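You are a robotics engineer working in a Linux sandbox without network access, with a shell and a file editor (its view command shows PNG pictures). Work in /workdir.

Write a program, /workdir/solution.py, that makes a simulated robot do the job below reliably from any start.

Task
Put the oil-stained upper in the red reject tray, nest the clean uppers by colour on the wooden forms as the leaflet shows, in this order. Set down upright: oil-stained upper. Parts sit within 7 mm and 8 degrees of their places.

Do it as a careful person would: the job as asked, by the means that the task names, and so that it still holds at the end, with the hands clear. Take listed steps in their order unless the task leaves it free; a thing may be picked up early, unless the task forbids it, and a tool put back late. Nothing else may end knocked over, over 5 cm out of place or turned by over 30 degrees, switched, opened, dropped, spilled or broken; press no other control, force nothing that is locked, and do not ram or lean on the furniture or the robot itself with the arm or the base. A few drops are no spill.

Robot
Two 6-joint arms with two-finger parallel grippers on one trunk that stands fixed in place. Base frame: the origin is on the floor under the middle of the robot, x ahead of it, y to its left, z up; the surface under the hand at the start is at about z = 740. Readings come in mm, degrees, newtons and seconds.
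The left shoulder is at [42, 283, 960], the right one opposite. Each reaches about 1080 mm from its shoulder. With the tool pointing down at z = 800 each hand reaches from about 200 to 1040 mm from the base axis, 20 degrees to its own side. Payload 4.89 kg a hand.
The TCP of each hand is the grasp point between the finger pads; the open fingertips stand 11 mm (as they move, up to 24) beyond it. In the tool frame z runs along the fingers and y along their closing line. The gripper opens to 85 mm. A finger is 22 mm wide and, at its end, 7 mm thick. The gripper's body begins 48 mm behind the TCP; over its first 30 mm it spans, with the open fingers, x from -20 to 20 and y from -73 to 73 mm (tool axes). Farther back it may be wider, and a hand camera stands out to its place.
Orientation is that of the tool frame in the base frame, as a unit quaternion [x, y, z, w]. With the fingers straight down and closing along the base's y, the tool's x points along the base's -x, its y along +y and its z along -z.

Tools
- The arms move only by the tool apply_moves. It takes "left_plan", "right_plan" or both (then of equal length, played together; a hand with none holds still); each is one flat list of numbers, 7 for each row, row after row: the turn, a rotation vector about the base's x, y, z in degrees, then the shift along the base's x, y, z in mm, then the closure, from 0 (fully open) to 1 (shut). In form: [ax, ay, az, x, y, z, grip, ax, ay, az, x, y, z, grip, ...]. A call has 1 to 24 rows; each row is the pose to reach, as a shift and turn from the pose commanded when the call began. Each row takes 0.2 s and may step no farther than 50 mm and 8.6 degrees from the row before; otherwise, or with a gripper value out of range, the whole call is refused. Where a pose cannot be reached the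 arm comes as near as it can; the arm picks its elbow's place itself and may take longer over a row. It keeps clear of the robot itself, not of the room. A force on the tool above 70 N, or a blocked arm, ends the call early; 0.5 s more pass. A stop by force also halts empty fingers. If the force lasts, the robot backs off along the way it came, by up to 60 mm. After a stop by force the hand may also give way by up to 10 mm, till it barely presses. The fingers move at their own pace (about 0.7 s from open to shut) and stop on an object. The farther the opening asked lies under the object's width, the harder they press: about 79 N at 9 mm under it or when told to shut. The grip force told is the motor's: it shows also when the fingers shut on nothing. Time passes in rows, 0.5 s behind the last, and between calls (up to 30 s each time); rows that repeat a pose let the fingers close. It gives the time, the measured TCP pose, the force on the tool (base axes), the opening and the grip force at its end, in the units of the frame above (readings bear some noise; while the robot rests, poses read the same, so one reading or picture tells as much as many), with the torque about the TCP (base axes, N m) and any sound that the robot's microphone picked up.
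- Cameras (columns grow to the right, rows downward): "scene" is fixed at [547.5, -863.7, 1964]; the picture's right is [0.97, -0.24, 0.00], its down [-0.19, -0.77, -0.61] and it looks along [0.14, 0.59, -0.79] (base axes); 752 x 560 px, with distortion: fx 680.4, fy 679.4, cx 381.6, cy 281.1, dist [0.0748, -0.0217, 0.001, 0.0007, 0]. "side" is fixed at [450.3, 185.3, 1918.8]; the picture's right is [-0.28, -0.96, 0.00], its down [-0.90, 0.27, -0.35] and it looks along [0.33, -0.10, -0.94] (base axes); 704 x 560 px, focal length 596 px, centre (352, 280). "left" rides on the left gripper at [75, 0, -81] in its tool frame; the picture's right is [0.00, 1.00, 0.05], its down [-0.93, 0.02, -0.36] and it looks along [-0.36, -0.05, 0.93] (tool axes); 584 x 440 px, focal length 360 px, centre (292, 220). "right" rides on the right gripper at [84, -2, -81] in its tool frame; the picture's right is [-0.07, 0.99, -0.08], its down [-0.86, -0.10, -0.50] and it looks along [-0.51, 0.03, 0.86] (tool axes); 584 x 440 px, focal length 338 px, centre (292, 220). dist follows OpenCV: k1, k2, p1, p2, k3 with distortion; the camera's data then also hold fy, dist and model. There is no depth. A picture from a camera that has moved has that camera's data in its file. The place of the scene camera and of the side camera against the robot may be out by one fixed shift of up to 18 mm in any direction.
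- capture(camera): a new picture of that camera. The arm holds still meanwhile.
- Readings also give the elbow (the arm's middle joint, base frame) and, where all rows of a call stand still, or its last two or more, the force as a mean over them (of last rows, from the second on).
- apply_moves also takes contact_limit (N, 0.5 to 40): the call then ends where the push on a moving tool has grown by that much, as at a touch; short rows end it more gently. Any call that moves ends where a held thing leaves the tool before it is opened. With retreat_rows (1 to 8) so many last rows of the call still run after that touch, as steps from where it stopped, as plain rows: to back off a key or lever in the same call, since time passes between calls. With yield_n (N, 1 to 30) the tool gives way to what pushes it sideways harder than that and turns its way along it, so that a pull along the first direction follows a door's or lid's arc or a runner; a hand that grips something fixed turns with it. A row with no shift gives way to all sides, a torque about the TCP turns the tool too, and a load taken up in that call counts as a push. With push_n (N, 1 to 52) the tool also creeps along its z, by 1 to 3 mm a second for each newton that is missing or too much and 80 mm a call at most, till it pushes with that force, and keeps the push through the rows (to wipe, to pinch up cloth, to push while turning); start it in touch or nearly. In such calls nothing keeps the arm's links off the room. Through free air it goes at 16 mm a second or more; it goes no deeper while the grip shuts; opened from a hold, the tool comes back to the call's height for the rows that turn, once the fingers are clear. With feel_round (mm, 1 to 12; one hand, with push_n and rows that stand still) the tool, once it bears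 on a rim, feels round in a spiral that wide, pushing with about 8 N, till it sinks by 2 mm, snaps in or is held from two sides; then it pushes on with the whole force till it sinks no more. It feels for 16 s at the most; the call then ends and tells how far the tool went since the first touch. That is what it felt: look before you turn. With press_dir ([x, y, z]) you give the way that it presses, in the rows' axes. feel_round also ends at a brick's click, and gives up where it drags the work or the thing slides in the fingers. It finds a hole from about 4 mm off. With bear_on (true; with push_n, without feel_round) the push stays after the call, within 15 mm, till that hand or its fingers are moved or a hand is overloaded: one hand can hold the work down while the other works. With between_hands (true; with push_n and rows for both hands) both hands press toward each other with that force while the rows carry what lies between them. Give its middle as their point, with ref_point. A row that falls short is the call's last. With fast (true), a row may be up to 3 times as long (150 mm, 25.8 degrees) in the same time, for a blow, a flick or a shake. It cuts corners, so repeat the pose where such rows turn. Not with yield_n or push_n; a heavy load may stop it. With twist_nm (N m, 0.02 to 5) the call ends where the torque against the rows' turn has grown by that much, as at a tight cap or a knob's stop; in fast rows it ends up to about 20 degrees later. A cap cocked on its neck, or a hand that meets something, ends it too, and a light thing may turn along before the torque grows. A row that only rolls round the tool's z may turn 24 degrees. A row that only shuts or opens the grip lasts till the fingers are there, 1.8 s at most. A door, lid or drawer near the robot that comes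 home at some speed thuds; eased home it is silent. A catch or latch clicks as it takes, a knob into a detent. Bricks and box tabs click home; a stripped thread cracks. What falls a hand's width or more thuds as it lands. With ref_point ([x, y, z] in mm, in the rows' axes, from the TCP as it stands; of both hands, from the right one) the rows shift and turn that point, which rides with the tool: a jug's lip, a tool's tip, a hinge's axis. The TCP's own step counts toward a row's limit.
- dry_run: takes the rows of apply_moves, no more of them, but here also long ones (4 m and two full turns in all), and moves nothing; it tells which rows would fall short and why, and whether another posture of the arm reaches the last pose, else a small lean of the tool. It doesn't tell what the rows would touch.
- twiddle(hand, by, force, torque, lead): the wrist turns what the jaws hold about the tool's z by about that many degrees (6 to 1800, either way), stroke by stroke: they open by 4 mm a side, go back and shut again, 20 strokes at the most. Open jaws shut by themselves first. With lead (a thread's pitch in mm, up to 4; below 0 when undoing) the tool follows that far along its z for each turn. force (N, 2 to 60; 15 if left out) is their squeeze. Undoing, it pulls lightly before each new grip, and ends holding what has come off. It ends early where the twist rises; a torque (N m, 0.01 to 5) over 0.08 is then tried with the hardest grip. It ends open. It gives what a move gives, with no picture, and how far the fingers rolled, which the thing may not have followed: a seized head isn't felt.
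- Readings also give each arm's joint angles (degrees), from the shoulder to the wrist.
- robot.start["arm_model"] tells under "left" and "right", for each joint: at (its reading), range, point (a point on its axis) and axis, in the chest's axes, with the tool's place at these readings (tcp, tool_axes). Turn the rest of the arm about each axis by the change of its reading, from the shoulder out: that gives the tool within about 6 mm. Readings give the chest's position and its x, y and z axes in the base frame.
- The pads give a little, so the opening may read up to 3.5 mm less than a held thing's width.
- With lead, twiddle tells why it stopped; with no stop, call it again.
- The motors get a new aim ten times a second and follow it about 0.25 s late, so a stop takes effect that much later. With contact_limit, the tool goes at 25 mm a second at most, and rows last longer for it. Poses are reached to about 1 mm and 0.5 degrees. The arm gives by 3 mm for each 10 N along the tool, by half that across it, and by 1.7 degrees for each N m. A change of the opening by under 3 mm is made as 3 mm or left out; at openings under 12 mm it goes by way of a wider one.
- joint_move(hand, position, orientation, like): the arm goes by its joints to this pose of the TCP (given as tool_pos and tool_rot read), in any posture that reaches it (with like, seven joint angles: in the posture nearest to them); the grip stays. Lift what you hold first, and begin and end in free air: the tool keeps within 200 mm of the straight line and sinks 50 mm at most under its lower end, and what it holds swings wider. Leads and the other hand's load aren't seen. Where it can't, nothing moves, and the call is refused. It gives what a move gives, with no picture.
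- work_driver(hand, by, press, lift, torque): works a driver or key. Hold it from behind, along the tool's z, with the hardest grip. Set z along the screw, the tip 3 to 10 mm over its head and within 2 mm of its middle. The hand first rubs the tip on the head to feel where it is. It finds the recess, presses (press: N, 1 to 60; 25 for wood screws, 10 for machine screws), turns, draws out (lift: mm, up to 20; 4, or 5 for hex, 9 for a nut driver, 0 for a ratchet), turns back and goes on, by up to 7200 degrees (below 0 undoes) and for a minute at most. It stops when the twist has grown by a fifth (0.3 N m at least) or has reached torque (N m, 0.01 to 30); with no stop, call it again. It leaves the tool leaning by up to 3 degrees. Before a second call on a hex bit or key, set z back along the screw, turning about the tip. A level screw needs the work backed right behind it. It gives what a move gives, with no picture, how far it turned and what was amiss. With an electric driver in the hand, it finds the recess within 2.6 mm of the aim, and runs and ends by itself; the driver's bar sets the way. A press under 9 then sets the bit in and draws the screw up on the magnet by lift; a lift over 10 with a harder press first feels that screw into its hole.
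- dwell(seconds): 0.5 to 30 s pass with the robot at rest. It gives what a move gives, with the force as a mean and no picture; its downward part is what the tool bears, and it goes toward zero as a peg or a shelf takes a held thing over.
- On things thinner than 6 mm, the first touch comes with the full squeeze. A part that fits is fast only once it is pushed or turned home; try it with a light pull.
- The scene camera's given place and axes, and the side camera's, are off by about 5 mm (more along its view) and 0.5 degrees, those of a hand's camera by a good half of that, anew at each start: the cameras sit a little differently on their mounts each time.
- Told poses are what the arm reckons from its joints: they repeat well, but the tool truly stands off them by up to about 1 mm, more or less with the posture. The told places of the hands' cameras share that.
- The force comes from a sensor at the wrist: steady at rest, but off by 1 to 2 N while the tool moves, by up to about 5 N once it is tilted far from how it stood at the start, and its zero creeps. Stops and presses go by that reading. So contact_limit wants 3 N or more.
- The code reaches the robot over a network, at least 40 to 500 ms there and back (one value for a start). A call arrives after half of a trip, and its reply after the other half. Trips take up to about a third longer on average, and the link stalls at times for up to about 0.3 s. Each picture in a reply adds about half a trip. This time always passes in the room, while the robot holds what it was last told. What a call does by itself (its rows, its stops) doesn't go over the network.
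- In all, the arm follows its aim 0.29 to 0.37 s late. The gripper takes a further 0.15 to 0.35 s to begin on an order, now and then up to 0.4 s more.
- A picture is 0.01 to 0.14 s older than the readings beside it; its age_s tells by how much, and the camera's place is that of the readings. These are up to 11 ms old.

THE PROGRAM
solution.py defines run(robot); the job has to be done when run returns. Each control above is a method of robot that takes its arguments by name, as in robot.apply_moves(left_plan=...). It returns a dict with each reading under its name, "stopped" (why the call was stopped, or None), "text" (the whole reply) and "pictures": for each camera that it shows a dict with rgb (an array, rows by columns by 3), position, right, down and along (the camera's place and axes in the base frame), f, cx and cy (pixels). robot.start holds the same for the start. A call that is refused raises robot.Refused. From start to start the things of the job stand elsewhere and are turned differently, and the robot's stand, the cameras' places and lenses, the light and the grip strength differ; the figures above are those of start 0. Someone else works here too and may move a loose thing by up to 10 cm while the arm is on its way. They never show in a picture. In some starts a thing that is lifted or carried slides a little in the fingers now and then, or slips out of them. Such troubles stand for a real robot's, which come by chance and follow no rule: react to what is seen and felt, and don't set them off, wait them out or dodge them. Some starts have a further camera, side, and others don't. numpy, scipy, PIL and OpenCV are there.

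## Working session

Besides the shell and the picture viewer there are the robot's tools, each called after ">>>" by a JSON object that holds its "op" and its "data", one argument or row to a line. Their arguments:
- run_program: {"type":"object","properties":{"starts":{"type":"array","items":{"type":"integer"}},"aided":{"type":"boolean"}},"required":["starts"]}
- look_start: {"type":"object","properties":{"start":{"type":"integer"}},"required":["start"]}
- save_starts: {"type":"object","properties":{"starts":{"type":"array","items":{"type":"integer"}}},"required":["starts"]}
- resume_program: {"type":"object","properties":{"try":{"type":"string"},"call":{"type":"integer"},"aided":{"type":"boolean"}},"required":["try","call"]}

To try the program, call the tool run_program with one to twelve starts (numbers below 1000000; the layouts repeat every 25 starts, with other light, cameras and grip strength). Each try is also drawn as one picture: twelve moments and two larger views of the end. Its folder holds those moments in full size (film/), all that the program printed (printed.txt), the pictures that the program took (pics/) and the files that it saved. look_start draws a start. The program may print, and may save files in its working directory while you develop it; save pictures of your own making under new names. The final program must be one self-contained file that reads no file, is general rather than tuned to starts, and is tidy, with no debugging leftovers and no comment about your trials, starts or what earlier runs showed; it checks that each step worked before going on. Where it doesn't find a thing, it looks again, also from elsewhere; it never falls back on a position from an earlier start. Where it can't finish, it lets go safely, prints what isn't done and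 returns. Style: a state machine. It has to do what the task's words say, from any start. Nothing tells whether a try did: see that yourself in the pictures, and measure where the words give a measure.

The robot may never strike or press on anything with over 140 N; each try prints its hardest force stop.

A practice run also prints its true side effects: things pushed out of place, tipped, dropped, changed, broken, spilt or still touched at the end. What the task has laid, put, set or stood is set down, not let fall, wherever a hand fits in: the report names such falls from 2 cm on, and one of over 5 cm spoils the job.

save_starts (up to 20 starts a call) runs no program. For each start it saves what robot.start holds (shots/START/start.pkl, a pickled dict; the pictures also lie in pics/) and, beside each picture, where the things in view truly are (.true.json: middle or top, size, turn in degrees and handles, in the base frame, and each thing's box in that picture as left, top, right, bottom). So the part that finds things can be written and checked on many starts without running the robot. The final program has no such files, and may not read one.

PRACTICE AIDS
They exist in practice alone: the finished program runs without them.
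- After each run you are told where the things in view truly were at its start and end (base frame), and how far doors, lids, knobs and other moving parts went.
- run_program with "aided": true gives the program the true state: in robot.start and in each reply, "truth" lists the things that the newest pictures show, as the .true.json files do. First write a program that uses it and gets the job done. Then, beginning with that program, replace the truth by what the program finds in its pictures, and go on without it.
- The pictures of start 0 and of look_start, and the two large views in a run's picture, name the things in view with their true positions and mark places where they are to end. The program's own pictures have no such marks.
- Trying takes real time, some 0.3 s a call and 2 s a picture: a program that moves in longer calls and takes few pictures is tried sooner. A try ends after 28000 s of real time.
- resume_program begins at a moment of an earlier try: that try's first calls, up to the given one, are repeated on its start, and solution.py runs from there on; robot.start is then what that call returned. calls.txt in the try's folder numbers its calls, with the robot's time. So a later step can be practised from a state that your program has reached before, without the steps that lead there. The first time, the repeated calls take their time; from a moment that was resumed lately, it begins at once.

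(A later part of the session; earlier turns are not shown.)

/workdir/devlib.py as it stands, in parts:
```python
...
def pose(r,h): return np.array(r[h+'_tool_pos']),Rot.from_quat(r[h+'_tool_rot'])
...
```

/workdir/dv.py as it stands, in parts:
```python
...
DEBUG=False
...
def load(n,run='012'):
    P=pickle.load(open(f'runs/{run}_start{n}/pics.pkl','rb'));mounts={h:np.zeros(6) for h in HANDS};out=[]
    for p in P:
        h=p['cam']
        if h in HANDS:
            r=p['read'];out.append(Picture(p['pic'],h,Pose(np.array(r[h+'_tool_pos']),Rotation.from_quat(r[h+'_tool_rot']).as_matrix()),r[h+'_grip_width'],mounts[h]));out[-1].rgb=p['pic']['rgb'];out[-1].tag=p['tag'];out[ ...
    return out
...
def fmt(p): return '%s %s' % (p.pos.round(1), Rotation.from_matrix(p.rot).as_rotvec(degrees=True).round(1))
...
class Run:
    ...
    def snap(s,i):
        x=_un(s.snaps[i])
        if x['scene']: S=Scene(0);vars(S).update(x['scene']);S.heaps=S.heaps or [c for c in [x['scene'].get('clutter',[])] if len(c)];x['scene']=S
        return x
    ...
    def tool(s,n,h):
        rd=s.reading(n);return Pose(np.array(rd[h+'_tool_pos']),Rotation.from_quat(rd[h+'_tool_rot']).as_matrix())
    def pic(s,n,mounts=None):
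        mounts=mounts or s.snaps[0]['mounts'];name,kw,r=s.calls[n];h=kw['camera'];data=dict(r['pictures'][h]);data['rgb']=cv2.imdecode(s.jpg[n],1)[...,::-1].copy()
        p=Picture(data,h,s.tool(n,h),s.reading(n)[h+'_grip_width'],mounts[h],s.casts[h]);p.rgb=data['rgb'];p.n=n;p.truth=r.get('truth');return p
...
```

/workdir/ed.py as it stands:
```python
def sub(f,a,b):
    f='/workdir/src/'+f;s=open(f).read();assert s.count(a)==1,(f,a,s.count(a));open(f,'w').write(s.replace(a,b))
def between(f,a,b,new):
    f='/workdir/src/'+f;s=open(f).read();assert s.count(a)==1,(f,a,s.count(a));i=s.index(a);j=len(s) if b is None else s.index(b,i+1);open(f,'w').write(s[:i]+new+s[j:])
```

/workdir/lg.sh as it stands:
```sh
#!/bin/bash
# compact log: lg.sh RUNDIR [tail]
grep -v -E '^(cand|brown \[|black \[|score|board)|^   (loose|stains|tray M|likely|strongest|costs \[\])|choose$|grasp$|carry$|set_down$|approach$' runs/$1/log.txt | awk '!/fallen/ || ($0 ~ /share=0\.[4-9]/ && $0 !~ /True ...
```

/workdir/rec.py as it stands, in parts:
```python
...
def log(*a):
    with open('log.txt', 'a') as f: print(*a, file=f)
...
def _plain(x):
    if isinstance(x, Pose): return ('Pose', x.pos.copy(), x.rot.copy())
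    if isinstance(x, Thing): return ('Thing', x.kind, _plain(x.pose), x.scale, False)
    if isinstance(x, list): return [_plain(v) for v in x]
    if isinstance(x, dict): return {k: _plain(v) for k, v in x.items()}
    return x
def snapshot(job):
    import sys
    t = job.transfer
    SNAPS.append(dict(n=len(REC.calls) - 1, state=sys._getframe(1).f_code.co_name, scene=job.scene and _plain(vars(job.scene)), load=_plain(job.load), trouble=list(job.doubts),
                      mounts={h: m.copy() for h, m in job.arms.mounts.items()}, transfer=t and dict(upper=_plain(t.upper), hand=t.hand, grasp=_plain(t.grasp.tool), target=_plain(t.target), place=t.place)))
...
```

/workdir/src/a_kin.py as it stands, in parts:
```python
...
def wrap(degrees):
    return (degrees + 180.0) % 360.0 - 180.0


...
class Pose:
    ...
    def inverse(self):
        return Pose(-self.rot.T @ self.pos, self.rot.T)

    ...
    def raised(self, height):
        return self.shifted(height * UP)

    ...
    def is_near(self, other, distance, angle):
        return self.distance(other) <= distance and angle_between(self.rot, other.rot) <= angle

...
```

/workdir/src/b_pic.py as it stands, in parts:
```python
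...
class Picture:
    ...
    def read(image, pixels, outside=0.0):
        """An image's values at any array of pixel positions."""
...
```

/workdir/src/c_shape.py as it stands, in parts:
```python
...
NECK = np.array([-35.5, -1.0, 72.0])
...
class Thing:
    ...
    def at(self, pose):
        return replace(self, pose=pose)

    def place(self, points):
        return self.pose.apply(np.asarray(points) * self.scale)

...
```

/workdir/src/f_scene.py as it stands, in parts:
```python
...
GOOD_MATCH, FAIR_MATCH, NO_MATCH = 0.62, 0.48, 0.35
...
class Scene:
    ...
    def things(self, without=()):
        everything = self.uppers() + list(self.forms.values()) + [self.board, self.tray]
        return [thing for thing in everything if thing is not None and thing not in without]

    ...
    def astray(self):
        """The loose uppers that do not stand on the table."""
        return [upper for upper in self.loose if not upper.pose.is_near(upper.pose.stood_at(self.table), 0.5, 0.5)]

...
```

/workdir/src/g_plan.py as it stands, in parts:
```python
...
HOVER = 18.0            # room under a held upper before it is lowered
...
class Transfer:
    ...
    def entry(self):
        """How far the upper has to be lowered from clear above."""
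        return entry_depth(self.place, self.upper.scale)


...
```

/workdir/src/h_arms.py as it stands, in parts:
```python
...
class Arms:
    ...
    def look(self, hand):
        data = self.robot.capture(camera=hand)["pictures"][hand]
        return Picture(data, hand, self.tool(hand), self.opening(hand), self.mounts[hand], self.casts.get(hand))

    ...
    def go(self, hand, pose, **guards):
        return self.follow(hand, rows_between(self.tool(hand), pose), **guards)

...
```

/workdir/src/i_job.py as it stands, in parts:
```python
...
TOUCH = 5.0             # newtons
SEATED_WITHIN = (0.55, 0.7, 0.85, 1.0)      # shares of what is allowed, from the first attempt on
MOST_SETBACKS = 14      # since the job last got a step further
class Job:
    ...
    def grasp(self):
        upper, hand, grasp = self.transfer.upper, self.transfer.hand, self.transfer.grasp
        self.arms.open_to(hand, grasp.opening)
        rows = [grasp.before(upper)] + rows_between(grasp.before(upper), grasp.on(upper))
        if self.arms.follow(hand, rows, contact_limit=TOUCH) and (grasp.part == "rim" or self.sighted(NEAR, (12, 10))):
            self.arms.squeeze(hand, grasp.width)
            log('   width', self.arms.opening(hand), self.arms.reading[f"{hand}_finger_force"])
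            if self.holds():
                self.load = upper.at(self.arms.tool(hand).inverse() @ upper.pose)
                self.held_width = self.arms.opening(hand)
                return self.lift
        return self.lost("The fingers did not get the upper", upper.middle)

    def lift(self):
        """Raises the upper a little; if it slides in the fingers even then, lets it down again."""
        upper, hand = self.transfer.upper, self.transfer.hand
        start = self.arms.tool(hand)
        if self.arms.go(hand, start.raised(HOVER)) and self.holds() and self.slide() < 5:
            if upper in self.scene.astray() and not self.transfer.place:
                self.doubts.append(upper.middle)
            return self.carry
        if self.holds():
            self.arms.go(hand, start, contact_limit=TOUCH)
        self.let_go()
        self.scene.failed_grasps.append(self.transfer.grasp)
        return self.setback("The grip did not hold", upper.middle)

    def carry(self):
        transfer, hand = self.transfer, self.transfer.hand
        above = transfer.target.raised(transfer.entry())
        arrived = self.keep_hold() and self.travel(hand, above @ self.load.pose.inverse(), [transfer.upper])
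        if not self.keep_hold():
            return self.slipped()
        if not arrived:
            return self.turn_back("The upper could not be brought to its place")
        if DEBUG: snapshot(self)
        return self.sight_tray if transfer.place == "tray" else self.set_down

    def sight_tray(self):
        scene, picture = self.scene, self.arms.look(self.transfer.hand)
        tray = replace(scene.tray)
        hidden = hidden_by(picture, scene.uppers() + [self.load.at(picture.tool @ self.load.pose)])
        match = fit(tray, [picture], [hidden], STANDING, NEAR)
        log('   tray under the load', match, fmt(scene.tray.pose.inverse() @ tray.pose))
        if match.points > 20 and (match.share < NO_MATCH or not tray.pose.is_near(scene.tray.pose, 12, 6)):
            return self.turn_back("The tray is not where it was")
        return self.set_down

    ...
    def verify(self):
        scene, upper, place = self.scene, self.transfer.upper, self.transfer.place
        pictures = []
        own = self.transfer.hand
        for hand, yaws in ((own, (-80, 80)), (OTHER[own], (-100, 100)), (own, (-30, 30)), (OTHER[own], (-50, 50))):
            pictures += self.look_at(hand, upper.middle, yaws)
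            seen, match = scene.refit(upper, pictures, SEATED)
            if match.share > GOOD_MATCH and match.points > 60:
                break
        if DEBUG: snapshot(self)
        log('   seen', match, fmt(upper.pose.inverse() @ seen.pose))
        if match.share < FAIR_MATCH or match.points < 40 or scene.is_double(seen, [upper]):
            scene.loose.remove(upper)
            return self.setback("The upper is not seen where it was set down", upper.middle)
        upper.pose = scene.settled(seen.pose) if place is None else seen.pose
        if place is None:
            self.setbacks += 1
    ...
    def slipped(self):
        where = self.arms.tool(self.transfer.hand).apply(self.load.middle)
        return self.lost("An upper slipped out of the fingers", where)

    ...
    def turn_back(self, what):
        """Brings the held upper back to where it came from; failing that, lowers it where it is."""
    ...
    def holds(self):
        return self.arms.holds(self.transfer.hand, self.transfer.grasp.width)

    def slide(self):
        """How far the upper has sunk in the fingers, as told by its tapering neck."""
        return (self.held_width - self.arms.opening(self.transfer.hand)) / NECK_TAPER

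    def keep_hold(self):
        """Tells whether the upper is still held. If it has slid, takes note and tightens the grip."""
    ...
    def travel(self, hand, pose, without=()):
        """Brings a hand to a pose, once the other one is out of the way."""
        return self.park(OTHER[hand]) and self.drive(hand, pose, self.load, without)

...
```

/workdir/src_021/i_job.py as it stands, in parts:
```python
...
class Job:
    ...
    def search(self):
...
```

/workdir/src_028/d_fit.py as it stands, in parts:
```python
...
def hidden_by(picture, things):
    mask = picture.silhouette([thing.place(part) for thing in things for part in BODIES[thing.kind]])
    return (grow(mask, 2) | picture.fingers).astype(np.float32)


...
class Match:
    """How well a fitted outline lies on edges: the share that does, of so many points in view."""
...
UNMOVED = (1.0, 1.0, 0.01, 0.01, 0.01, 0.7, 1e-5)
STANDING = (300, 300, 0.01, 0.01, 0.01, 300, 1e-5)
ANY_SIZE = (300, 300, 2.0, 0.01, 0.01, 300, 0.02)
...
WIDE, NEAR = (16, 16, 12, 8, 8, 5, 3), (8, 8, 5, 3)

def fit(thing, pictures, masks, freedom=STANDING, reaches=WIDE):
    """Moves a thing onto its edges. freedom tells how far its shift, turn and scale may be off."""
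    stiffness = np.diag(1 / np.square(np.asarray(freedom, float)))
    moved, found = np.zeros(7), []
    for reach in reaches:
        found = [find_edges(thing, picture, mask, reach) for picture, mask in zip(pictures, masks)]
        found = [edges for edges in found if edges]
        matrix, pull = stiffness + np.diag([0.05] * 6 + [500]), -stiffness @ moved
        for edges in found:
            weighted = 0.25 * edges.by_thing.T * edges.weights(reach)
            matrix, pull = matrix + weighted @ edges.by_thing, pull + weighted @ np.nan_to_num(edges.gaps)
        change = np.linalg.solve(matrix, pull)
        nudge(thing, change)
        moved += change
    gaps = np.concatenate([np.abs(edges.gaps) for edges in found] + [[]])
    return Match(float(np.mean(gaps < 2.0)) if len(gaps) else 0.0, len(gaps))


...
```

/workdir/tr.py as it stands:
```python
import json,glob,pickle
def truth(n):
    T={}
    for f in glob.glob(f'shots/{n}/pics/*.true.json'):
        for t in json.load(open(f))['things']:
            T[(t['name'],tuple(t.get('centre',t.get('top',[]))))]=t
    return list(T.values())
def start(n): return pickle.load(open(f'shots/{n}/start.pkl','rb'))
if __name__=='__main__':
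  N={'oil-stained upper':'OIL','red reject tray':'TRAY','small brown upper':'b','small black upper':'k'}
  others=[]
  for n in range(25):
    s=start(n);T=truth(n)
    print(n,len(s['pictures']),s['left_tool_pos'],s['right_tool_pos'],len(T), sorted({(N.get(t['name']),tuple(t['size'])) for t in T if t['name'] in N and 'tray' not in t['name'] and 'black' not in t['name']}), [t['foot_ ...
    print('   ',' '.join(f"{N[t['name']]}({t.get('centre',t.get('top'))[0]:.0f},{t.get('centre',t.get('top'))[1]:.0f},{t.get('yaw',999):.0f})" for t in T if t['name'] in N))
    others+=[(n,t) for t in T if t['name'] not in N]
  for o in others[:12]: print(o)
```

```bash
cd /workdir && sed -i "s/^    if isinstance(x, list): return \[_plain(v) for v in x\]/    if isinstance(x, list): return [_plain(v) for v in x if not isinstance(v, Grasp)]/" rec.py; for s in 339 343 347 349 365; do rm runs/029_start$s/rec.pkl; done; cat > tl.py <<'E'
"""one line per transfer"""
import re,sys,glob
for d in sorted(glob.glob('runs/'+sys.argv[1])):
    print('==',d)
    for b in open(d+'/log.txt').read().split('   plan ')[1:]:
        if len(sys.argv)>2 and not re.search(sys.argv[2],b): continue
        g=lambda p:' '.join(re.findall(p,b))
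        m=re.match(r"(\w+) (\[.*?\]) (-?\d+) (\d+) (\w+) (-?\d+) \((-?\d+), \d+, '(.*?)'\) -> (\w+) \[.*?\] (-?\d+) (\d+)",b)
        print(re.sub(' +',' ',' '.join([m[1],'t'+m[4],m[5][0],m[6],m[7],m[8],'>',m[9],m[11],'| w',g(r'width (.*)'),'sl',g(r'slid ([\d.]+)'),'| z',g(r'touch \[.* (\S+) *\] \['),'|',g(r'seen Match.*?\) (.*)'),g(r'misfit (.*)'),g(r'SETBACK (.{24})'),g(r'(no way)')])))
E
python tl.py 029_start347; python tl.py 029_start343;  python tl.py '029_start3[346][0-24-689]' SETBACK
```

```text
== runs/029_start347
tray t0 r -165 0 neck > tray 0 | w 53.2 86.5 sl 3.6 | z 0.1 | [1.3 1. 0.8] [-0.3 -0.3 0.3] 0.26 
black t0 l 180 0 neck > black 0 | w 50.4 95.2 sl | z | The grip did not hold [6 
black t0 l 180 -15 neck > black 0 | w 51.1 95.6 sl | z | The grip did not hold [6 
black t0 l -90 0 tab faces > black 0 | w 2.1 90.9 sl | z -0.2 | [ 1.4 0.9 -1.1] [ 1.2 0.4 -4.1] 0.54 
brown t0 r -90 0 tab faces > brown 0 | w 2.1 91.0 sl | z -0.5 | [ 0.6 1.3 -0.6] [-1.4 -0.3 -2.5] 0.38 
black t0 l -90 0 tab faces > black 2 | w 2.1 91.2 sl | z -0.8 | [ 1.1 0.5 -0.4] [ 1.4 -0.2 -4.9] 0.64 The upper sits off its p 
black t3 r -90 0 tab faces > black 2 | w 2.1 91.0 sl | z -0.9 | [ 1.8 0.6 -0.4] [-0.1 -0.6 -4. ] 0.5 
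brown t0 l -90 0 tab faces > brown 2 | w 2.1 91.3 sl | z -0.5 | [ 1. -0.3 -0.2] [ 0.4 0. -2.4] 0.3 
black t0 r -90 0 tab faces > black 5 | w 2.1 91.0 sl | z -0.7 | [0.7 0.5 0.2] [ 1.5 -0.7 -6.8] 0.87 The upper sits off its p 
black t4 r -90 0 tab faces > black 5 | w 2.1 90.7 sl | z 0. | [ 1.5 -0.8 0.4] [ 1.1 -0.6 -5.7] 0.73 The upper sits off its p 
black t4 r -90 0 tab faces > black 5 | w 2.1 91.0 sl | z -0.1 | [2.2 0.2 0.2] [-0.1 -0.6 -3.9] 0.49 
brown t0 l -90 0 tab faces > brown 5 | w 2.1 90.3 sl | z -0.5 | [ 1.3 -0.2 -0. ] [ 1. -0. -4.5] 0.58 The upper sits off its p 
brown t5 l -90 0 tab faces > brown 5 | w 2.1 90.8 sl | z -0.8 | [ 1.5 -1.8 -0.1] [ 0.3 0. -2.7] 0.37 
black t0 r 90 -31 tab faces > black 7 | w 2.1 91.4 sl | z -0.5 | [ 1.3 -0.2 0.9] [ 1.4 -0.3 -5.7] 0.73 The upper sits off its p 
black t7 r -90 0 tab faces > black 7 | w 2.1 90.6 sl | z 0.4 | [ 2. -0.5 0.6] [ 1.3 -0.4 -5.6] 0.72 The upper sits off its p 
black t7 r -90 0 tab faces > black 7 | w 2.1 91.2 sl | z -0.4 | [ 1.2 -0.1 0.7] [ 1.6 -0.3 -6.4] 0.83 
brown t0 l -90 0 tab faces > brown 7 | w 2.1 91.2 sl | z -0.7 | [1.4 0.3 0.9] [ 1.4 -0.2 -4.1] 0.55 
brown t0 r 180 30 tab edges > None 0 | w 7.6 97.0 sl | z -0.3 | [-0.5 -0.3 0.4] [-0.1 0.4 0.5] 
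brown t0 l -90 0 tab faces > brown 10 | w 2.1 91.0 sl | z -1. | [ 1.8 -1.7 0.8] [ 1. -0.5 -3.9] 0.5 
== runs/029_start343
tray t0 r 0 -15 neck > tray 0 | w 50.4 53.4 sl | z | The grip did not hold [ 
tray t0 r -165 0 neck > tray 0 | w 52.5 67.2 sl 3.8 | z 0.2 | [-0.8 -0.1 -0.8] [-1.2 -0.1 0.5] 0.21 
black t0 r 165 0 neck > black 0 | w 50.4 65.8 sl | z | The grip did not hold [ 
black t0 r -90 0 tab faces > black 0 | w 1.9 62.6 sl | z -0.2 | [-0.8 -2.5 -1.4] [ 0.5 1.1 -2.2] 0.47 
brown t0 l -90 0 tab faces > brown 0 | w 1.9 62.5 sl | z -0.6 | [ 1.1 -2.1 -1. ] [-1. 0.1 -2.7] 0.36 
black t0 r -90 0 tab faces > black 2 | w 1.9 62.7 sl | z 0.4 | [ 1.4 -2.4 0.2] [ 0.3 -0.4 -3.3] 0.41 
brown t0 r -90 0 tab faces > brown 2 | w 1.9 62.3 sl | z 2.7 | [ 1.7 -1.3 -0.2] [ 0.6 -0.4 -3.5] 0.44 
black t0 r -90 0 tab faces > black 5 | w 1.9 62.4 sl | z | An upper slipped out of 
black t0 r -90 0 tab faces > black 5 | w 1.9 61.5 sl | z 1. | [ 0.9 -1.1 0.4] [ 1.3 -0. -4.4] 0.58 The upper sits off its p 
black t5 r -90 0 tab faces > black 5 | w 1.9 61.8 sl | z 4.8 | [ 1.7 -0.7 0.6] [ 0.3 -0.3 -3.7] 0.46 
brown t0 r -90 0 tab faces > brown 5 | w 1.9 62.5 sl | z 0.9 | [ 1.2 -0.8 0.1] [ 0.6 -0.2 -3.2] 0.41 
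black t0 l 90 -46 tab faces > black 7 | w 1.9 61.8 sl | z 0.2 | [ 2. -1.7 1.6] [ 0.3 -0.8 -2.2] 0.32 
brown t0 l 90 -15 tab faces > brown 7 | w 1.9 62.2 sl | z 0.6 | [ 0.4 -2. 0.9] [ 0.1 0.1 -3.4] 0.43 
brown t0 l 90 -31 tab faces > brown 10 | w 1.9 62.2 sl | z 3.5 | [ 1.5 -2.2 1.1] [-0.1 0. -2.9] 0.4 
== runs/029_start339
tray t0 r 180 0 neck > tray 0 | w 50.0 15.8 sl | z 0.1 | [0.6 2.7 1.8] [0.5 0.1 5. ] 0.63 The upper sits off its p 
black t0 r 180 0 neck > black 0 | w 49.6 15.5 sl | z 8.2 | [-2.5 5.3 0.2] [ 0.2 -0.6 5.2] 0.85 The upper sits off its p 
black t1 r 180 0 neck > black 0 | w 50.3 17.5 sl | z | An upper slipped out of 
black t0 r 165 0 neck > black 0 | w 51.3 21.3 sl | z | The grip did not hold [ 
brown t0 r -90 0 tab faces > brown 5 | w 2.0 20.6 sl | z 0.2 | [ 2.3 0.8 -0.7] [ 1. -0.9 -5. ] 0.64 The upper sits off its p 
== runs/029_start344
== runs/029_start345
tray t0 r 180 0 neck > tray 0 | w sl | z | The upper is not where i 
== runs/029_start346
tray t0 r 180 0 neck > tray 0 | w 51.9 34.0 sl 5.7 | z -1.5 | [-1. 2.8 0.2] [-0. -0.5 5.4] 0.68 The upper sits off its p 
black t0 r 180 -15 neck > black 2 | w 51.3 29.7 sl | z | An upper slipped out of 
brown t0 l -105 -45 neck > brown 7 | w 61.2 26.4 sl | z | An upper slipped out of 
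== runs/029_start348
black t0 r 0 0 neck > black 2 | w sl | z | The upper is not where i 
== runs/029_start349
tray t0 r 180 0 neck > tray 0 | w 52.5 74.8 sl 5.5 | z -1.7 | [0.6 3.4 0. ] [ 1.5 -0.9 5.2] 0.69 The upper sits off its p 
black t0 l 180 0 neck > black 0 | w sl | z | The upper is not where i 
black t0 l 165 15 neck > None 0 | w 52.1 75.7 sl 17.9 | z 4.5 | [ 6.6 -1. -0.3] [-0.2 -0.2 3.7] The upper could not be b 
brown t0 l -165 0 neck > brown 10 | w 51.2 59.4 sl | z | An upper slipped out of 
== runs/029_start362
brown t0 r 165 -15 neck > brown 7 | w 49.7 57.3 sl | z -0.1 | [ 2.5 -3.3 0.6] [ 0.6 -1. -1.9] 0.56 The upper sits off its p 
== runs/029_start365
black t0 r 180 -45 neck > black 7 | w sl | z | The upper is not where i 
brown t0 l -165 -30 neck > brown 7 | w 51.3 40.1 sl | z 7.9 | [ 4.2 4.1 -0.5] [-1.3 -0.3 2.5] 0.91 The upper sits off its p 
brown t0 r 180 0 neck > brown 10 | w 50.0 26.7 sl | z | An upper slipped out of 
== runs/029_start366
tray t0 l 165 -45 neck > tray 0 | w 52.0 19.6 sl | z -0.3 | [-0.6 3.4 6.6] [-2.3 0.5 -0.3] 1.22 The upper sits off its p 
brown t0 r 165 -30 neck > brown 10 | w 51.6 20.1 sl | z -0.4 | [ 1.7 -0.5 1.2] [ 2.2 -0.1 -3.8] 0.55 The upper sits off its p 
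```

```bash
cd /workdir && cat > w.py <<'E'
from ed import *
sub('d_fit.py','''def fit(thing, pictures, masks, freedom=STANDING, reaches=WIDE):
    """Moves a thing onto its edges. freedom tells how far its shift, turn and scale may be off."""
    stiffness = np.diag(1 / np.square(np.asarray(freedom, float)))
''','''def fit(thing, pictures, masks, freedom=STANDING, reaches=WIDE, pivot=(0.0, 0.0, 0.0)):
    """Moves a thing onto its edges. freedom tells how far its shift at the pivot, turn and scale may be off."""
    lever = np.eye(7)
    lever[:3, 3:6] = np.radians(np.cross(np.eye(3), thing.place(pivot) - thing.pose.pos)).T
    stiffness = lever.T / np.square(np.asarray(freedom, float)) @ lever
''')
E
python w.py; cat > w.py <<'E'
from dv import *
import re
E={}
for d in sorted(glob.glob('runs/02[4569]*')):
    if not os.path.exists(d+'/rec.pkl'): continue
    R=Run(d)
    for i,s in enumerate(R.snaps[:-1]):
        if s['state']=='carry' and s['transfer']['place']=='tray' and R.snaps[i+1]['state']=='verify':
            x=R.snap(i);S=x['scene'];p=R.pic(x['n']+1);u=x['load'].at(p.tool@x['load'].pose)
            t=[t for t in p.truth if 'oil' in t['name']]
            if not t: continue
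            t=t[0];o=[]
            for fr,pv in (((1.5,1.5,3,2,2,8,1e-5),NECK),((1,1,3,3,3,8,1e-5),NECK),((2,2,5,4,4,8,1e-5),NECK),((1e-3,)*7,NECK)):
                v=replace(u);m=fit(v,[p],[p.fingers],fr,WIDE,pv)
                e=np.append(u.pose.rot.T@(v.middle-t['centre']),[wrap(v.pose.yaw-t['yaw']),v.pose.tilt-t.get('tilt',0)]);E.setdefault(fr,[]).append(e);o+=[round(m.share,2),m.points,e.round(1)]
            print(d[5:],*o[:3],*o[-3:])
for k,v in E.items(): print(k,np.mean(v,0),np.std(v,0),np.abs(v-np.mean(v,0)).max(0))
E
python w.py
```

```text
024_start325 0.97 68 [-3.2  0.2  3.2  2.   2.8] 0.61 70 [-4.8 -1.6  0.5 -2.8  0.1]
024_start325 0.94 101 [-0.8 -0.6  2.6 -0.  -0.7] 0.93 102 [-1.1 -0.6  2.4  0.1 -0.9]
024_start326 0.91 85 [0.7 0.5 2.3 0.9 0.7] 0.84 87 [1.  0.3 0.3 0.1 0.1]
024_start327 0.95 101 [-1.  -0.2  0.6  0.3  0.8] 0.74 106 [-0.6 -1.4 -0.7  1.1  0.2]
024_start328 0.89 83 [-1.1 -0.4  3.5  0.3  0.7] 0.85 84 [-1.1 -0.2  2.3 -0.7  0.3]
024_start329 0.98 99 [ 1.  -0.4  2.3  0.3 -0.1] 0.7 101 [ 1.2  0.9  1.2 -0.1 -0.6]
024_start330 1.0 94 [ 1.   0.1  2.3  0.6 -0.5] 0.28 94 [ 0.7 -3.8  0.2 -4.7 -0.8]
024_start330 0.95 88 [ 1.3 -0.1  3.2  0.4  0.2] 0.48 91 [ 2.1 -2.8  1.5 -3.6 -0.7]
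024_start331 0.84 96 [0.1 0.2 0.9 0.1 0.5] 0.83 95 [ 0.3  0.3  0.3 -0.6  0.2]
024_start332 0.91 97 [-0.1  0.5 -0.   0.5  0.7] 0.83 96 [ 0.4  0.5 -1.1 -0.1  0.4]
024_start333 0.9 90 [-3.2 -0.8  0.  -0.6  0.3] 0.85 89 [-1.9 -0.2 -1.1  0.2  0.1]
024_start334 0.93 107 [-1.4 -0.3  1.8  0.3  0.6] 0.76 110 [-1.5  0.3 -0.2  0.1  0.3]
024_start335 1.0 33 [ 0.8  2.  -0.9  4.2  0.7] 0.88 33 [ 0.2 -0.2 -0.3 -0.1  0.2]
024_start336 0.91 98 [-0.6 -1.2  0.9 -0.   0.4] 0.89 96 [-0.4 -0.8 -0.1 -0.3  0.2]
025_start329 0.98 97 [ 1.2 -1.2  3.1  0.2  0.4] 0.78 99 [ 1.5 -0.3  2.2 -0.   0.4]
025_start332 0.95 94 [-1.4  0.8  1.   0.3  0.7] 0.81 97 [-0.8  0.6 -1.  -0.3  0.4]
025_start333 0.93 88 [-2.3  0.8 -0.2  0.   0.3] 0.87 89 [-2.4  0.4 -1.6 -0.8  0.2]
025_start336 0.91 97 [-0.4 -0.6  1.5  0.4  0.3] 0.85 96 [-0.3 -0.7  0.   0.3  0.1]
026_start337 0.84 83 [-2.1 -0.1  1.2 -0.6  0.4] 0.67 85 [-1.7  0.9 -0.5  0.4  0.1]
026_start338 0.95 93 [-0.4 -0.3  1.9 -0.   0.8] 0.54 98 [ 0.1 -2.2  0.9 -4.6  0.2]
026_start338 0.95 94 [-0.4  0.2  2.3  0.3  0.2] 0.44 96 [ 0.5 -2.7  1.1 -4.6 -0.7]
026_start339 0.89 94 [0.8 0.7 3.5 2.5 3.1] 0.27 97 [5.3 2.2 0.5 6.3 0.2]
026_start340 0.89 104 [-0.3  0.   1.3  0.3  0.1] 0.83 121 [-0.7  0.1 -0.2  0.   0.2]
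026_start341 0.95 96 [-0.7 -0.8  1.5 -0.   1. ] 0.75 96 [-0.2 -1.4  0.5 -2.9  0.2]
026_start342 0.98 105 [1.5 1.7 0.2 0.6 2.2] 0.38 100 [ 4.1 -1.4 -0.2 -4.  -0.7]
026_start342 0.92 97 [-0.2  1.2 -0.1  0.2 -0.1] 0.95 96 [ 0.2  1.5  0.6  0.8 -0.8]
026_start343 0.89 91 [-1.4 -0.4  4.2  0.2 -0.7] 0.47 93 [-0.6 -4.4  4.5 -6.1 -1.6]
026_start343 0.86 92 [-2.2 -0.6  3.5  0.2 -1.6] 0.46 92 [-0.7 -4.7  4.2 -6.4 -3.6]
026_start343 0.83 93 [-1.2 -0.5  4.1  0.1 -0.2] 0.32 91 [-0.  -4.5  3.4 -6.5 -1.7]
029_start344 0.96 84 [-1.2  0.4  1.   0.2  0.5] 0.7 100 [-1.4 -0.3 -1.6  0.5  0.3]
029_start345 0.93 99 [ 0.4 -0.   0.7  0.3  0.9] 0.69 98 [ 0.7 -1.3  0.3 -0.4  0.3]
029_start346 0.85 91 [0.7 0.8 2.9 1.  0.3] 0.28 97 [ 1.8 -1.9 -2.4 -3.7 -1.7]
029_start346 0.82 91 [-1.3  1.4  5.5  1.   1.2] 0.64 96 [0.  1.4 0.9 2.1 0.3]
029_start348 0.93 108 [-0.5 -0.2  1.4 -0.   0.3] 0.77 108 [-1.   0.9  0.8 -0.4  0.1]
029_start362 0.92 65 [-3.  -0.1  4.4 -1.1  1.1] 0.55 69 [-2.   0.2 -0.   0.2  0.4]
029_start363 0.91 87 [-1.6  0.3  1.8  0.5  0.2] 0.82 90 [-1.3  0.2  0.2  0.3  0.1]
029_start366 0.96 90 [-1.1 -0.   1.  -0.8  2.1] 0.82 90 [-1.6  0.1  0.7  0.   0.2]
029_start366 0.95 60 [-3.1  2.9  8.7  2.3 -0.5] 0.54 61 [-3.2  0.4  7.1  1.1 -1.7]
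(1.5, 1.5, 3, 2, 2, 8, 1e-05) [-0.7   0.14  2.09  0.45  0.53] [1.29 0.84 1.81 0.94 0.89] [2.53 2.75 6.65 3.75 2.58]
(1, 1, 3, 3, 3, 8, 1e-05) [-0.63  0.17  2.04  0.52  0.73] [1.3  0.88 1.78 1.15 1.02] [2.87 2.93 5.32 4.97 3.25]
(2, 2, 5, 4, 4, 8, 1e-05) [-0.5   0.14  2.22  0.48  0.95] [1.45 0.8  1.78 0.9  0.98] [3.52 2.15 5.06 2.54 2.78]
(0.001, 0.001, 0.001, 0.001, 0.001, 0.001, 0.001) [-0.24 -0.69  0.68 -1.06 -0.26] [1.78 1.67 1.8  2.57 0.85] [5.57 3.97 6.42 7.35 3.38]
```

```bash
cd /workdir && python - <<'E'
s=open('w.py').read()
s=s.replace("(((1.5,1.5,3,2,2,8,1e-5),NECK),((1,1,3,3,3,8,1e-5),NECK),((2,2,5,4,4,8,1e-5),NECK),","(((1.5,1.5,2,.01,.01,8,1e-5),NECK),((1.5,1.5,.01,.01,.01,8,1e-5),NECK),((.5,.5,.5,.3,.3,4,1e-5),NECK),((.3,.3,.3,.01,.01,2,1e-5),NECK),((1,1,1,.5,.5,4,1e-5),NECK),").replace("            print(d[5:],*o[:3],*o[-3:])\n","").replace("if not t: continue","if not t or '335' in d: continue")
open('w.py','w').write(s)
E
python w.py
```

```text
(1.5, 1.5, 2, 0.01, 0.01, 8, 1e-05) [-1.17  0.01  2.    0.1  -0.27] [1.23 1.14 1.83 1.1  0.86] [2.9  5.48 7.75 5.76 3.37]
(1.5, 1.5, 0.01, 0.01, 0.01, 8, 1e-05) [-1.1  -0.02  0.7   0.14 -0.27] [1.2  1.24 1.82 1.28 0.86] [2.38 6.16 6.43 6.81 3.37]
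(0.5, 0.5, 0.5, 0.3, 0.3, 4, 1e-05) [-0.61 -0.05  0.93  0.06 -0.23] [1.46 0.94 1.77 1.24 0.84] [4.1  4.14 6.43 5.31 3.15]
(0.3, 0.3, 0.3, 0.01, 0.01, 2, 1e-05) [-0.35 -0.16  0.8  -0.2  -0.27] [1.74 0.87 1.8  1.6  0.86] [5.55 2.34 6.33 6.44 3.37]
(1, 1, 1, 0.5, 0.5, 4, 1e-05) [-0.95 -0.03  1.45  0.04 -0.19] [1.22 0.9  1.66 0.78 0.8 ] [3.17 3.77 6.47 3.66 2.95]
(0.001, 0.001, 0.001, 0.001, 0.001, 0.001, 0.001) [-0.25 -0.71  0.7  -1.08 -0.27] [1.8  1.69 1.82 2.6  0.86] [5.58 3.95 6.4  7.38 3.37]
```

```bash
cd /workdir && ./lg.sh 029_start349 400 | grep -B8 -A14 "could not be"; ./lg.sh 029_start346 400 | grep -B2 -A14 "left -105"; ./lg.sh 029_start366 400 | head -16; grep -h -B5 "slipped out" runs/029*/log.txt runs/02[45]*/log.txt | grep -E "stopped in|slipped" | cut -c1-80
```

```text
 costs [11.3 9. ]
 plan black [917. 415. 748.] 179 0 left 165 (15, 0, 'neck') -> None [750. 348. 748.] 51 0
 sighted 0.98/101 [-0.2 -0.1 0. ] 0.2
 sighted 0.93/116 [ 0.5 -0. 0. ] 0.1
 width 52.1 75.7
 444.8 #171 lift
 #173 stopped: stopped in row 18 (left hand): the held thing left the tool; the commanded pose is now the measured one
 slid 17.9
 SETBACK The upper could not be brought to its place [750. 348. 748.]
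 touch [-0.2 0.5 4.5] [-0.2, 0.4, 0.7] 44.6
 465.4 #179 verify
 seen 0.98/240 [ 6.6 -1. -0.3] [-0.2 -0.2 3.7]
 473.9 #183 search_nearby
 top brown 0.95/134 0.19
 costs [5.9]
 plan black [911. 416. 748.] -177 0 left 180 (0, 0, 'neck') -> black [785. 57. 796.] 6 7
 sighted 0.98/128 [ 0.4 -0.1 0. ] 0.1
 sighted 0.95/112 [0.1 0.1 0. ] 0.1
 width 50.5 45.3
 500.2 #196 lift
 slid 7.9
 touch [ 0.2 0.4 -0.7] [-0.9, -0.8, 0.8] 47.2
 521.9 #203 verify
 misfit 0.19
 costs [ inf 15. 19.4]
 plan brown [1094. 439. 750.] -97 0 left -105 (-45, 0, 'neck') -> brown [858. 41. 798.] -14 7
 sighted 1.0/85 [-0.7 -0.8 0. ] -0.3
 sighted 0.95/84 [-0.4 0. -0. ] -0.1
 width 61.2 26.4
 443.0 #197 lift
 #201 stopped: stopped in row 7 (left hand): the held thing left the tool; the commanded pose is now the measured one
 SETBACK An upper slipped out of the fingers [695. 291. 895.]
 459.5 #203 search_nearby
 costs [inf 2.1]
 plan brown [679. 313. 750.] -2 0 left 0 (15, 0, 'neck') -> brown [858. 41. 798.] -14 7
 sighted 0.96/149 [ 0. -0.1 0. ] 0.1
 sighted 1.0/118 [-0.1 0. 0. ] 0.1
 width 50.7 25.9
 482.7 #216 lift
 touch [1. 0.5 0.5] [0.1, -0.1, 0.6] 50.7
 0.0 #2 survey
 costs [5.8]
 plan tray [655. 591. 744.] 122 0 left 165 (-45, 0, 'neck') -> tray [ 733. -387. 748.] -8 0
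 sighted 0.93/138 [-0.5 0.2 0. ] -0.1
 sighted 0.81/143 [ 0.2 -0.1 0. ] 0.1
 width 52.0 19.6
 82.5 #38 lift
 91.4 #41 sight_tray
 tray under the load 0.98/58 [-0.6 1.3 -0. ] [-0. 0. -0.1]
 touch [ 0.8 -0.1 -0.3] [-1.1, -2.3, 0.2] 52.0
 100.5 #45 verify
 seen 0.80/135 [-0.6 3.4 6.6] [-2.3 0.5 -0.3]
 misfit 1.22
 SETBACK The upper sits off its place None
 costs [0.7]
 plan tray [ 733. -384. 754.] -8 2 right 0 (0, 0, 'neck') -> tray [ 733. -387. 748.] -8 0
   #104 stopped: stopped in row 3 (right hand): the held thing left the tool; th
  SETBACK An upper slipped out of the fingers [786. -80. 924.]
   #164 stopped: stopped in row 7 (right hand): the held thing left the tool; th
  SETBACK An upper slipped out of the fingers [ 784. -355.  897.]
   #102 stopped: stopped in row 5 (right hand): the held thing left the tool; th
  SETBACK An upper slipped out of the fingers [740. 173. 914.]
   #201 stopped: stopped in row 7 (left hand): the held thing left the tool; the
  SETBACK An upper slipped out of the fingers [695. 291. 895.]
   #246 stopped: stopped in row 5 (left hand): the held thing left the tool; the
  SETBACK An upper slipped out of the fingers [ 743. -125.  966.]
   #239 stopped: stopped in row 5 (right hand): the held thing left the tool; th
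  SETBACK An upper slipped out of the fingers [777.  92. 967.]
   #99 stopped: stopped in row 5 (right hand): the held thing left the tool; the
  SETBACK An upper slipped out of the fingers [ 796. -479.  909.]
   #146 stopped: stopped in row 6 (right hand): the held thing left the tool; th
  SETBACK An upper slipped out of the fingers [ 792. -235.  913.]
   #226 stopped: stopped in row 5 (left hand): the held thing left the tool; the
  SETBACK An upper slipped out of the fingers [909. -90. 955.]
   #37 stopped: stopped in row 7 (right hand): the held thing left the tool; the
  SETBACK An upper slipped out of the fingers [ 836. -429.  826.]
   #126 stopped: stopped in row 19 (right hand): the held thing left the tool; t
  SETBACK An upper slipped out of the fingers [813. -77. 905.]
   #150 stopped: stopped in row 6 (left hand): the held thing left the tool; the
  SETBACK An upper slipped out of the fingers [ 708. -138.  793.]
   #315 stopped: stopped in row 7 (left hand): the held thing left the tool; the
  SETBACK An upper slipped out of the fingers [915. 302. 884.]
  SETBACK An upper slipped out of the fingers [510. -37. 807.]
   #268 stopped: stopped in row 10 (left hand): the held thing left the tool; th
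  SETBACK An upper slipped out of the fingers [699. 187. 948.]
  SETBACK An upper slipped out of the fingers [667. 189. 810.]
   #307 stopped: stopped in row 7 (left hand): the held thing left the tool; the
  SETBACK An upper slipped out of the fingers [706. 190. 947.]
```

```bash
cd /workdir && cat > w.py <<'E'
from ed import *
sub('d_fit.py','STANDING = (300','GRIPPED = (1.0, 1.0, 1.0, 0.5, 0.5, 4.0, 1e-5)\nSTANDING = (300')
sub('i_job.py','SEATED_WITHIN = (0.55, 0.7, 0.85, 1.0)      #','SEATED_WITHIN = (0.6, 0.72, 0.85, 1.0)      #')
between('i_job.py','        if self.arms.go(hand, start.raised(HOVER)) and','        if self.holds():\n            self.arms.go(hand, start','''        if self.arms.go(hand, start.raised(HOVER)) and self.slide() < 5 and self.keep_hold():
            if upper in self.scene.astray() and not self.transfer.place:
                self.doubts.append(upper.middle)
            return self.sight_load
''')
between('i_job.py','    def carry(self):','    def sight_tray','''    def sight_load(self):
        """Sees how the upper has turned in the grip."""
        transfer, picture = self.transfer, self.arms.look(self.transfer.hand)
        seen = self.load.at(picture.tool @ self.load.pose)
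        behind = hidden_by(picture, [thing for thing in self.scene.things([transfer.upper]) if thing.kind != "tray"])
        match = fit(seen, [picture], [behind], GRIPPED, WIDE, pivot=transfer.grasp.point)
        log('   in hand', match, fmt(self.load.pose.inverse() @ picture.tool.inverse() @ seen.pose))
        if match.share > 0.75 and match.points > 45:
            self.load.pose = picture.tool.inverse() @ seen.pose
        return self.carry

    def carry(self):
        transfer, hand = self.transfer, self.transfer.hand
        above = transfer.target.raised(transfer.entry())
        arrived = self.travel(hand, above @ self.load.pose.inverse(), [transfer.upper])
        slid = self.slide() > 2
        if not self.keep_hold():
            return self.slipped()
        if slid:
            return self.sight_load
        if not arrived:
            return self.turn_back("The upper could not be brought to its place")
        if DEBUG: snapshot(self)
        return self.sight_tray if transfer.place == "tray" else self.set_down

''')
sub('i_job.py','''            if match.share > GOOD_MATCH and match.points > 60:
                break''','''            if match.share > GOOD_MATCH and match.points > 60 and (seen.pose.is_near(upper.pose, 4, 4) or pictures[3:]):
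                break''')
s=open('tl.py').read().replace("'| z',","'| ih',g(r'in hand Match.share=(.{3,4}).*? points=(?:\\d+)'),g(r'in hand .*points=(.*)'),'| z',");open('tl.py','w').write(s)
E
python w.py; python build.py dev && timeout 500 python mock.py 304 2>&1 | tail -5
```

```text
1974 lines
Done: the oil-stained upper stands in the reject tray and the clean uppers are nested by colour.
/tmp/mock5772/log.txt
```

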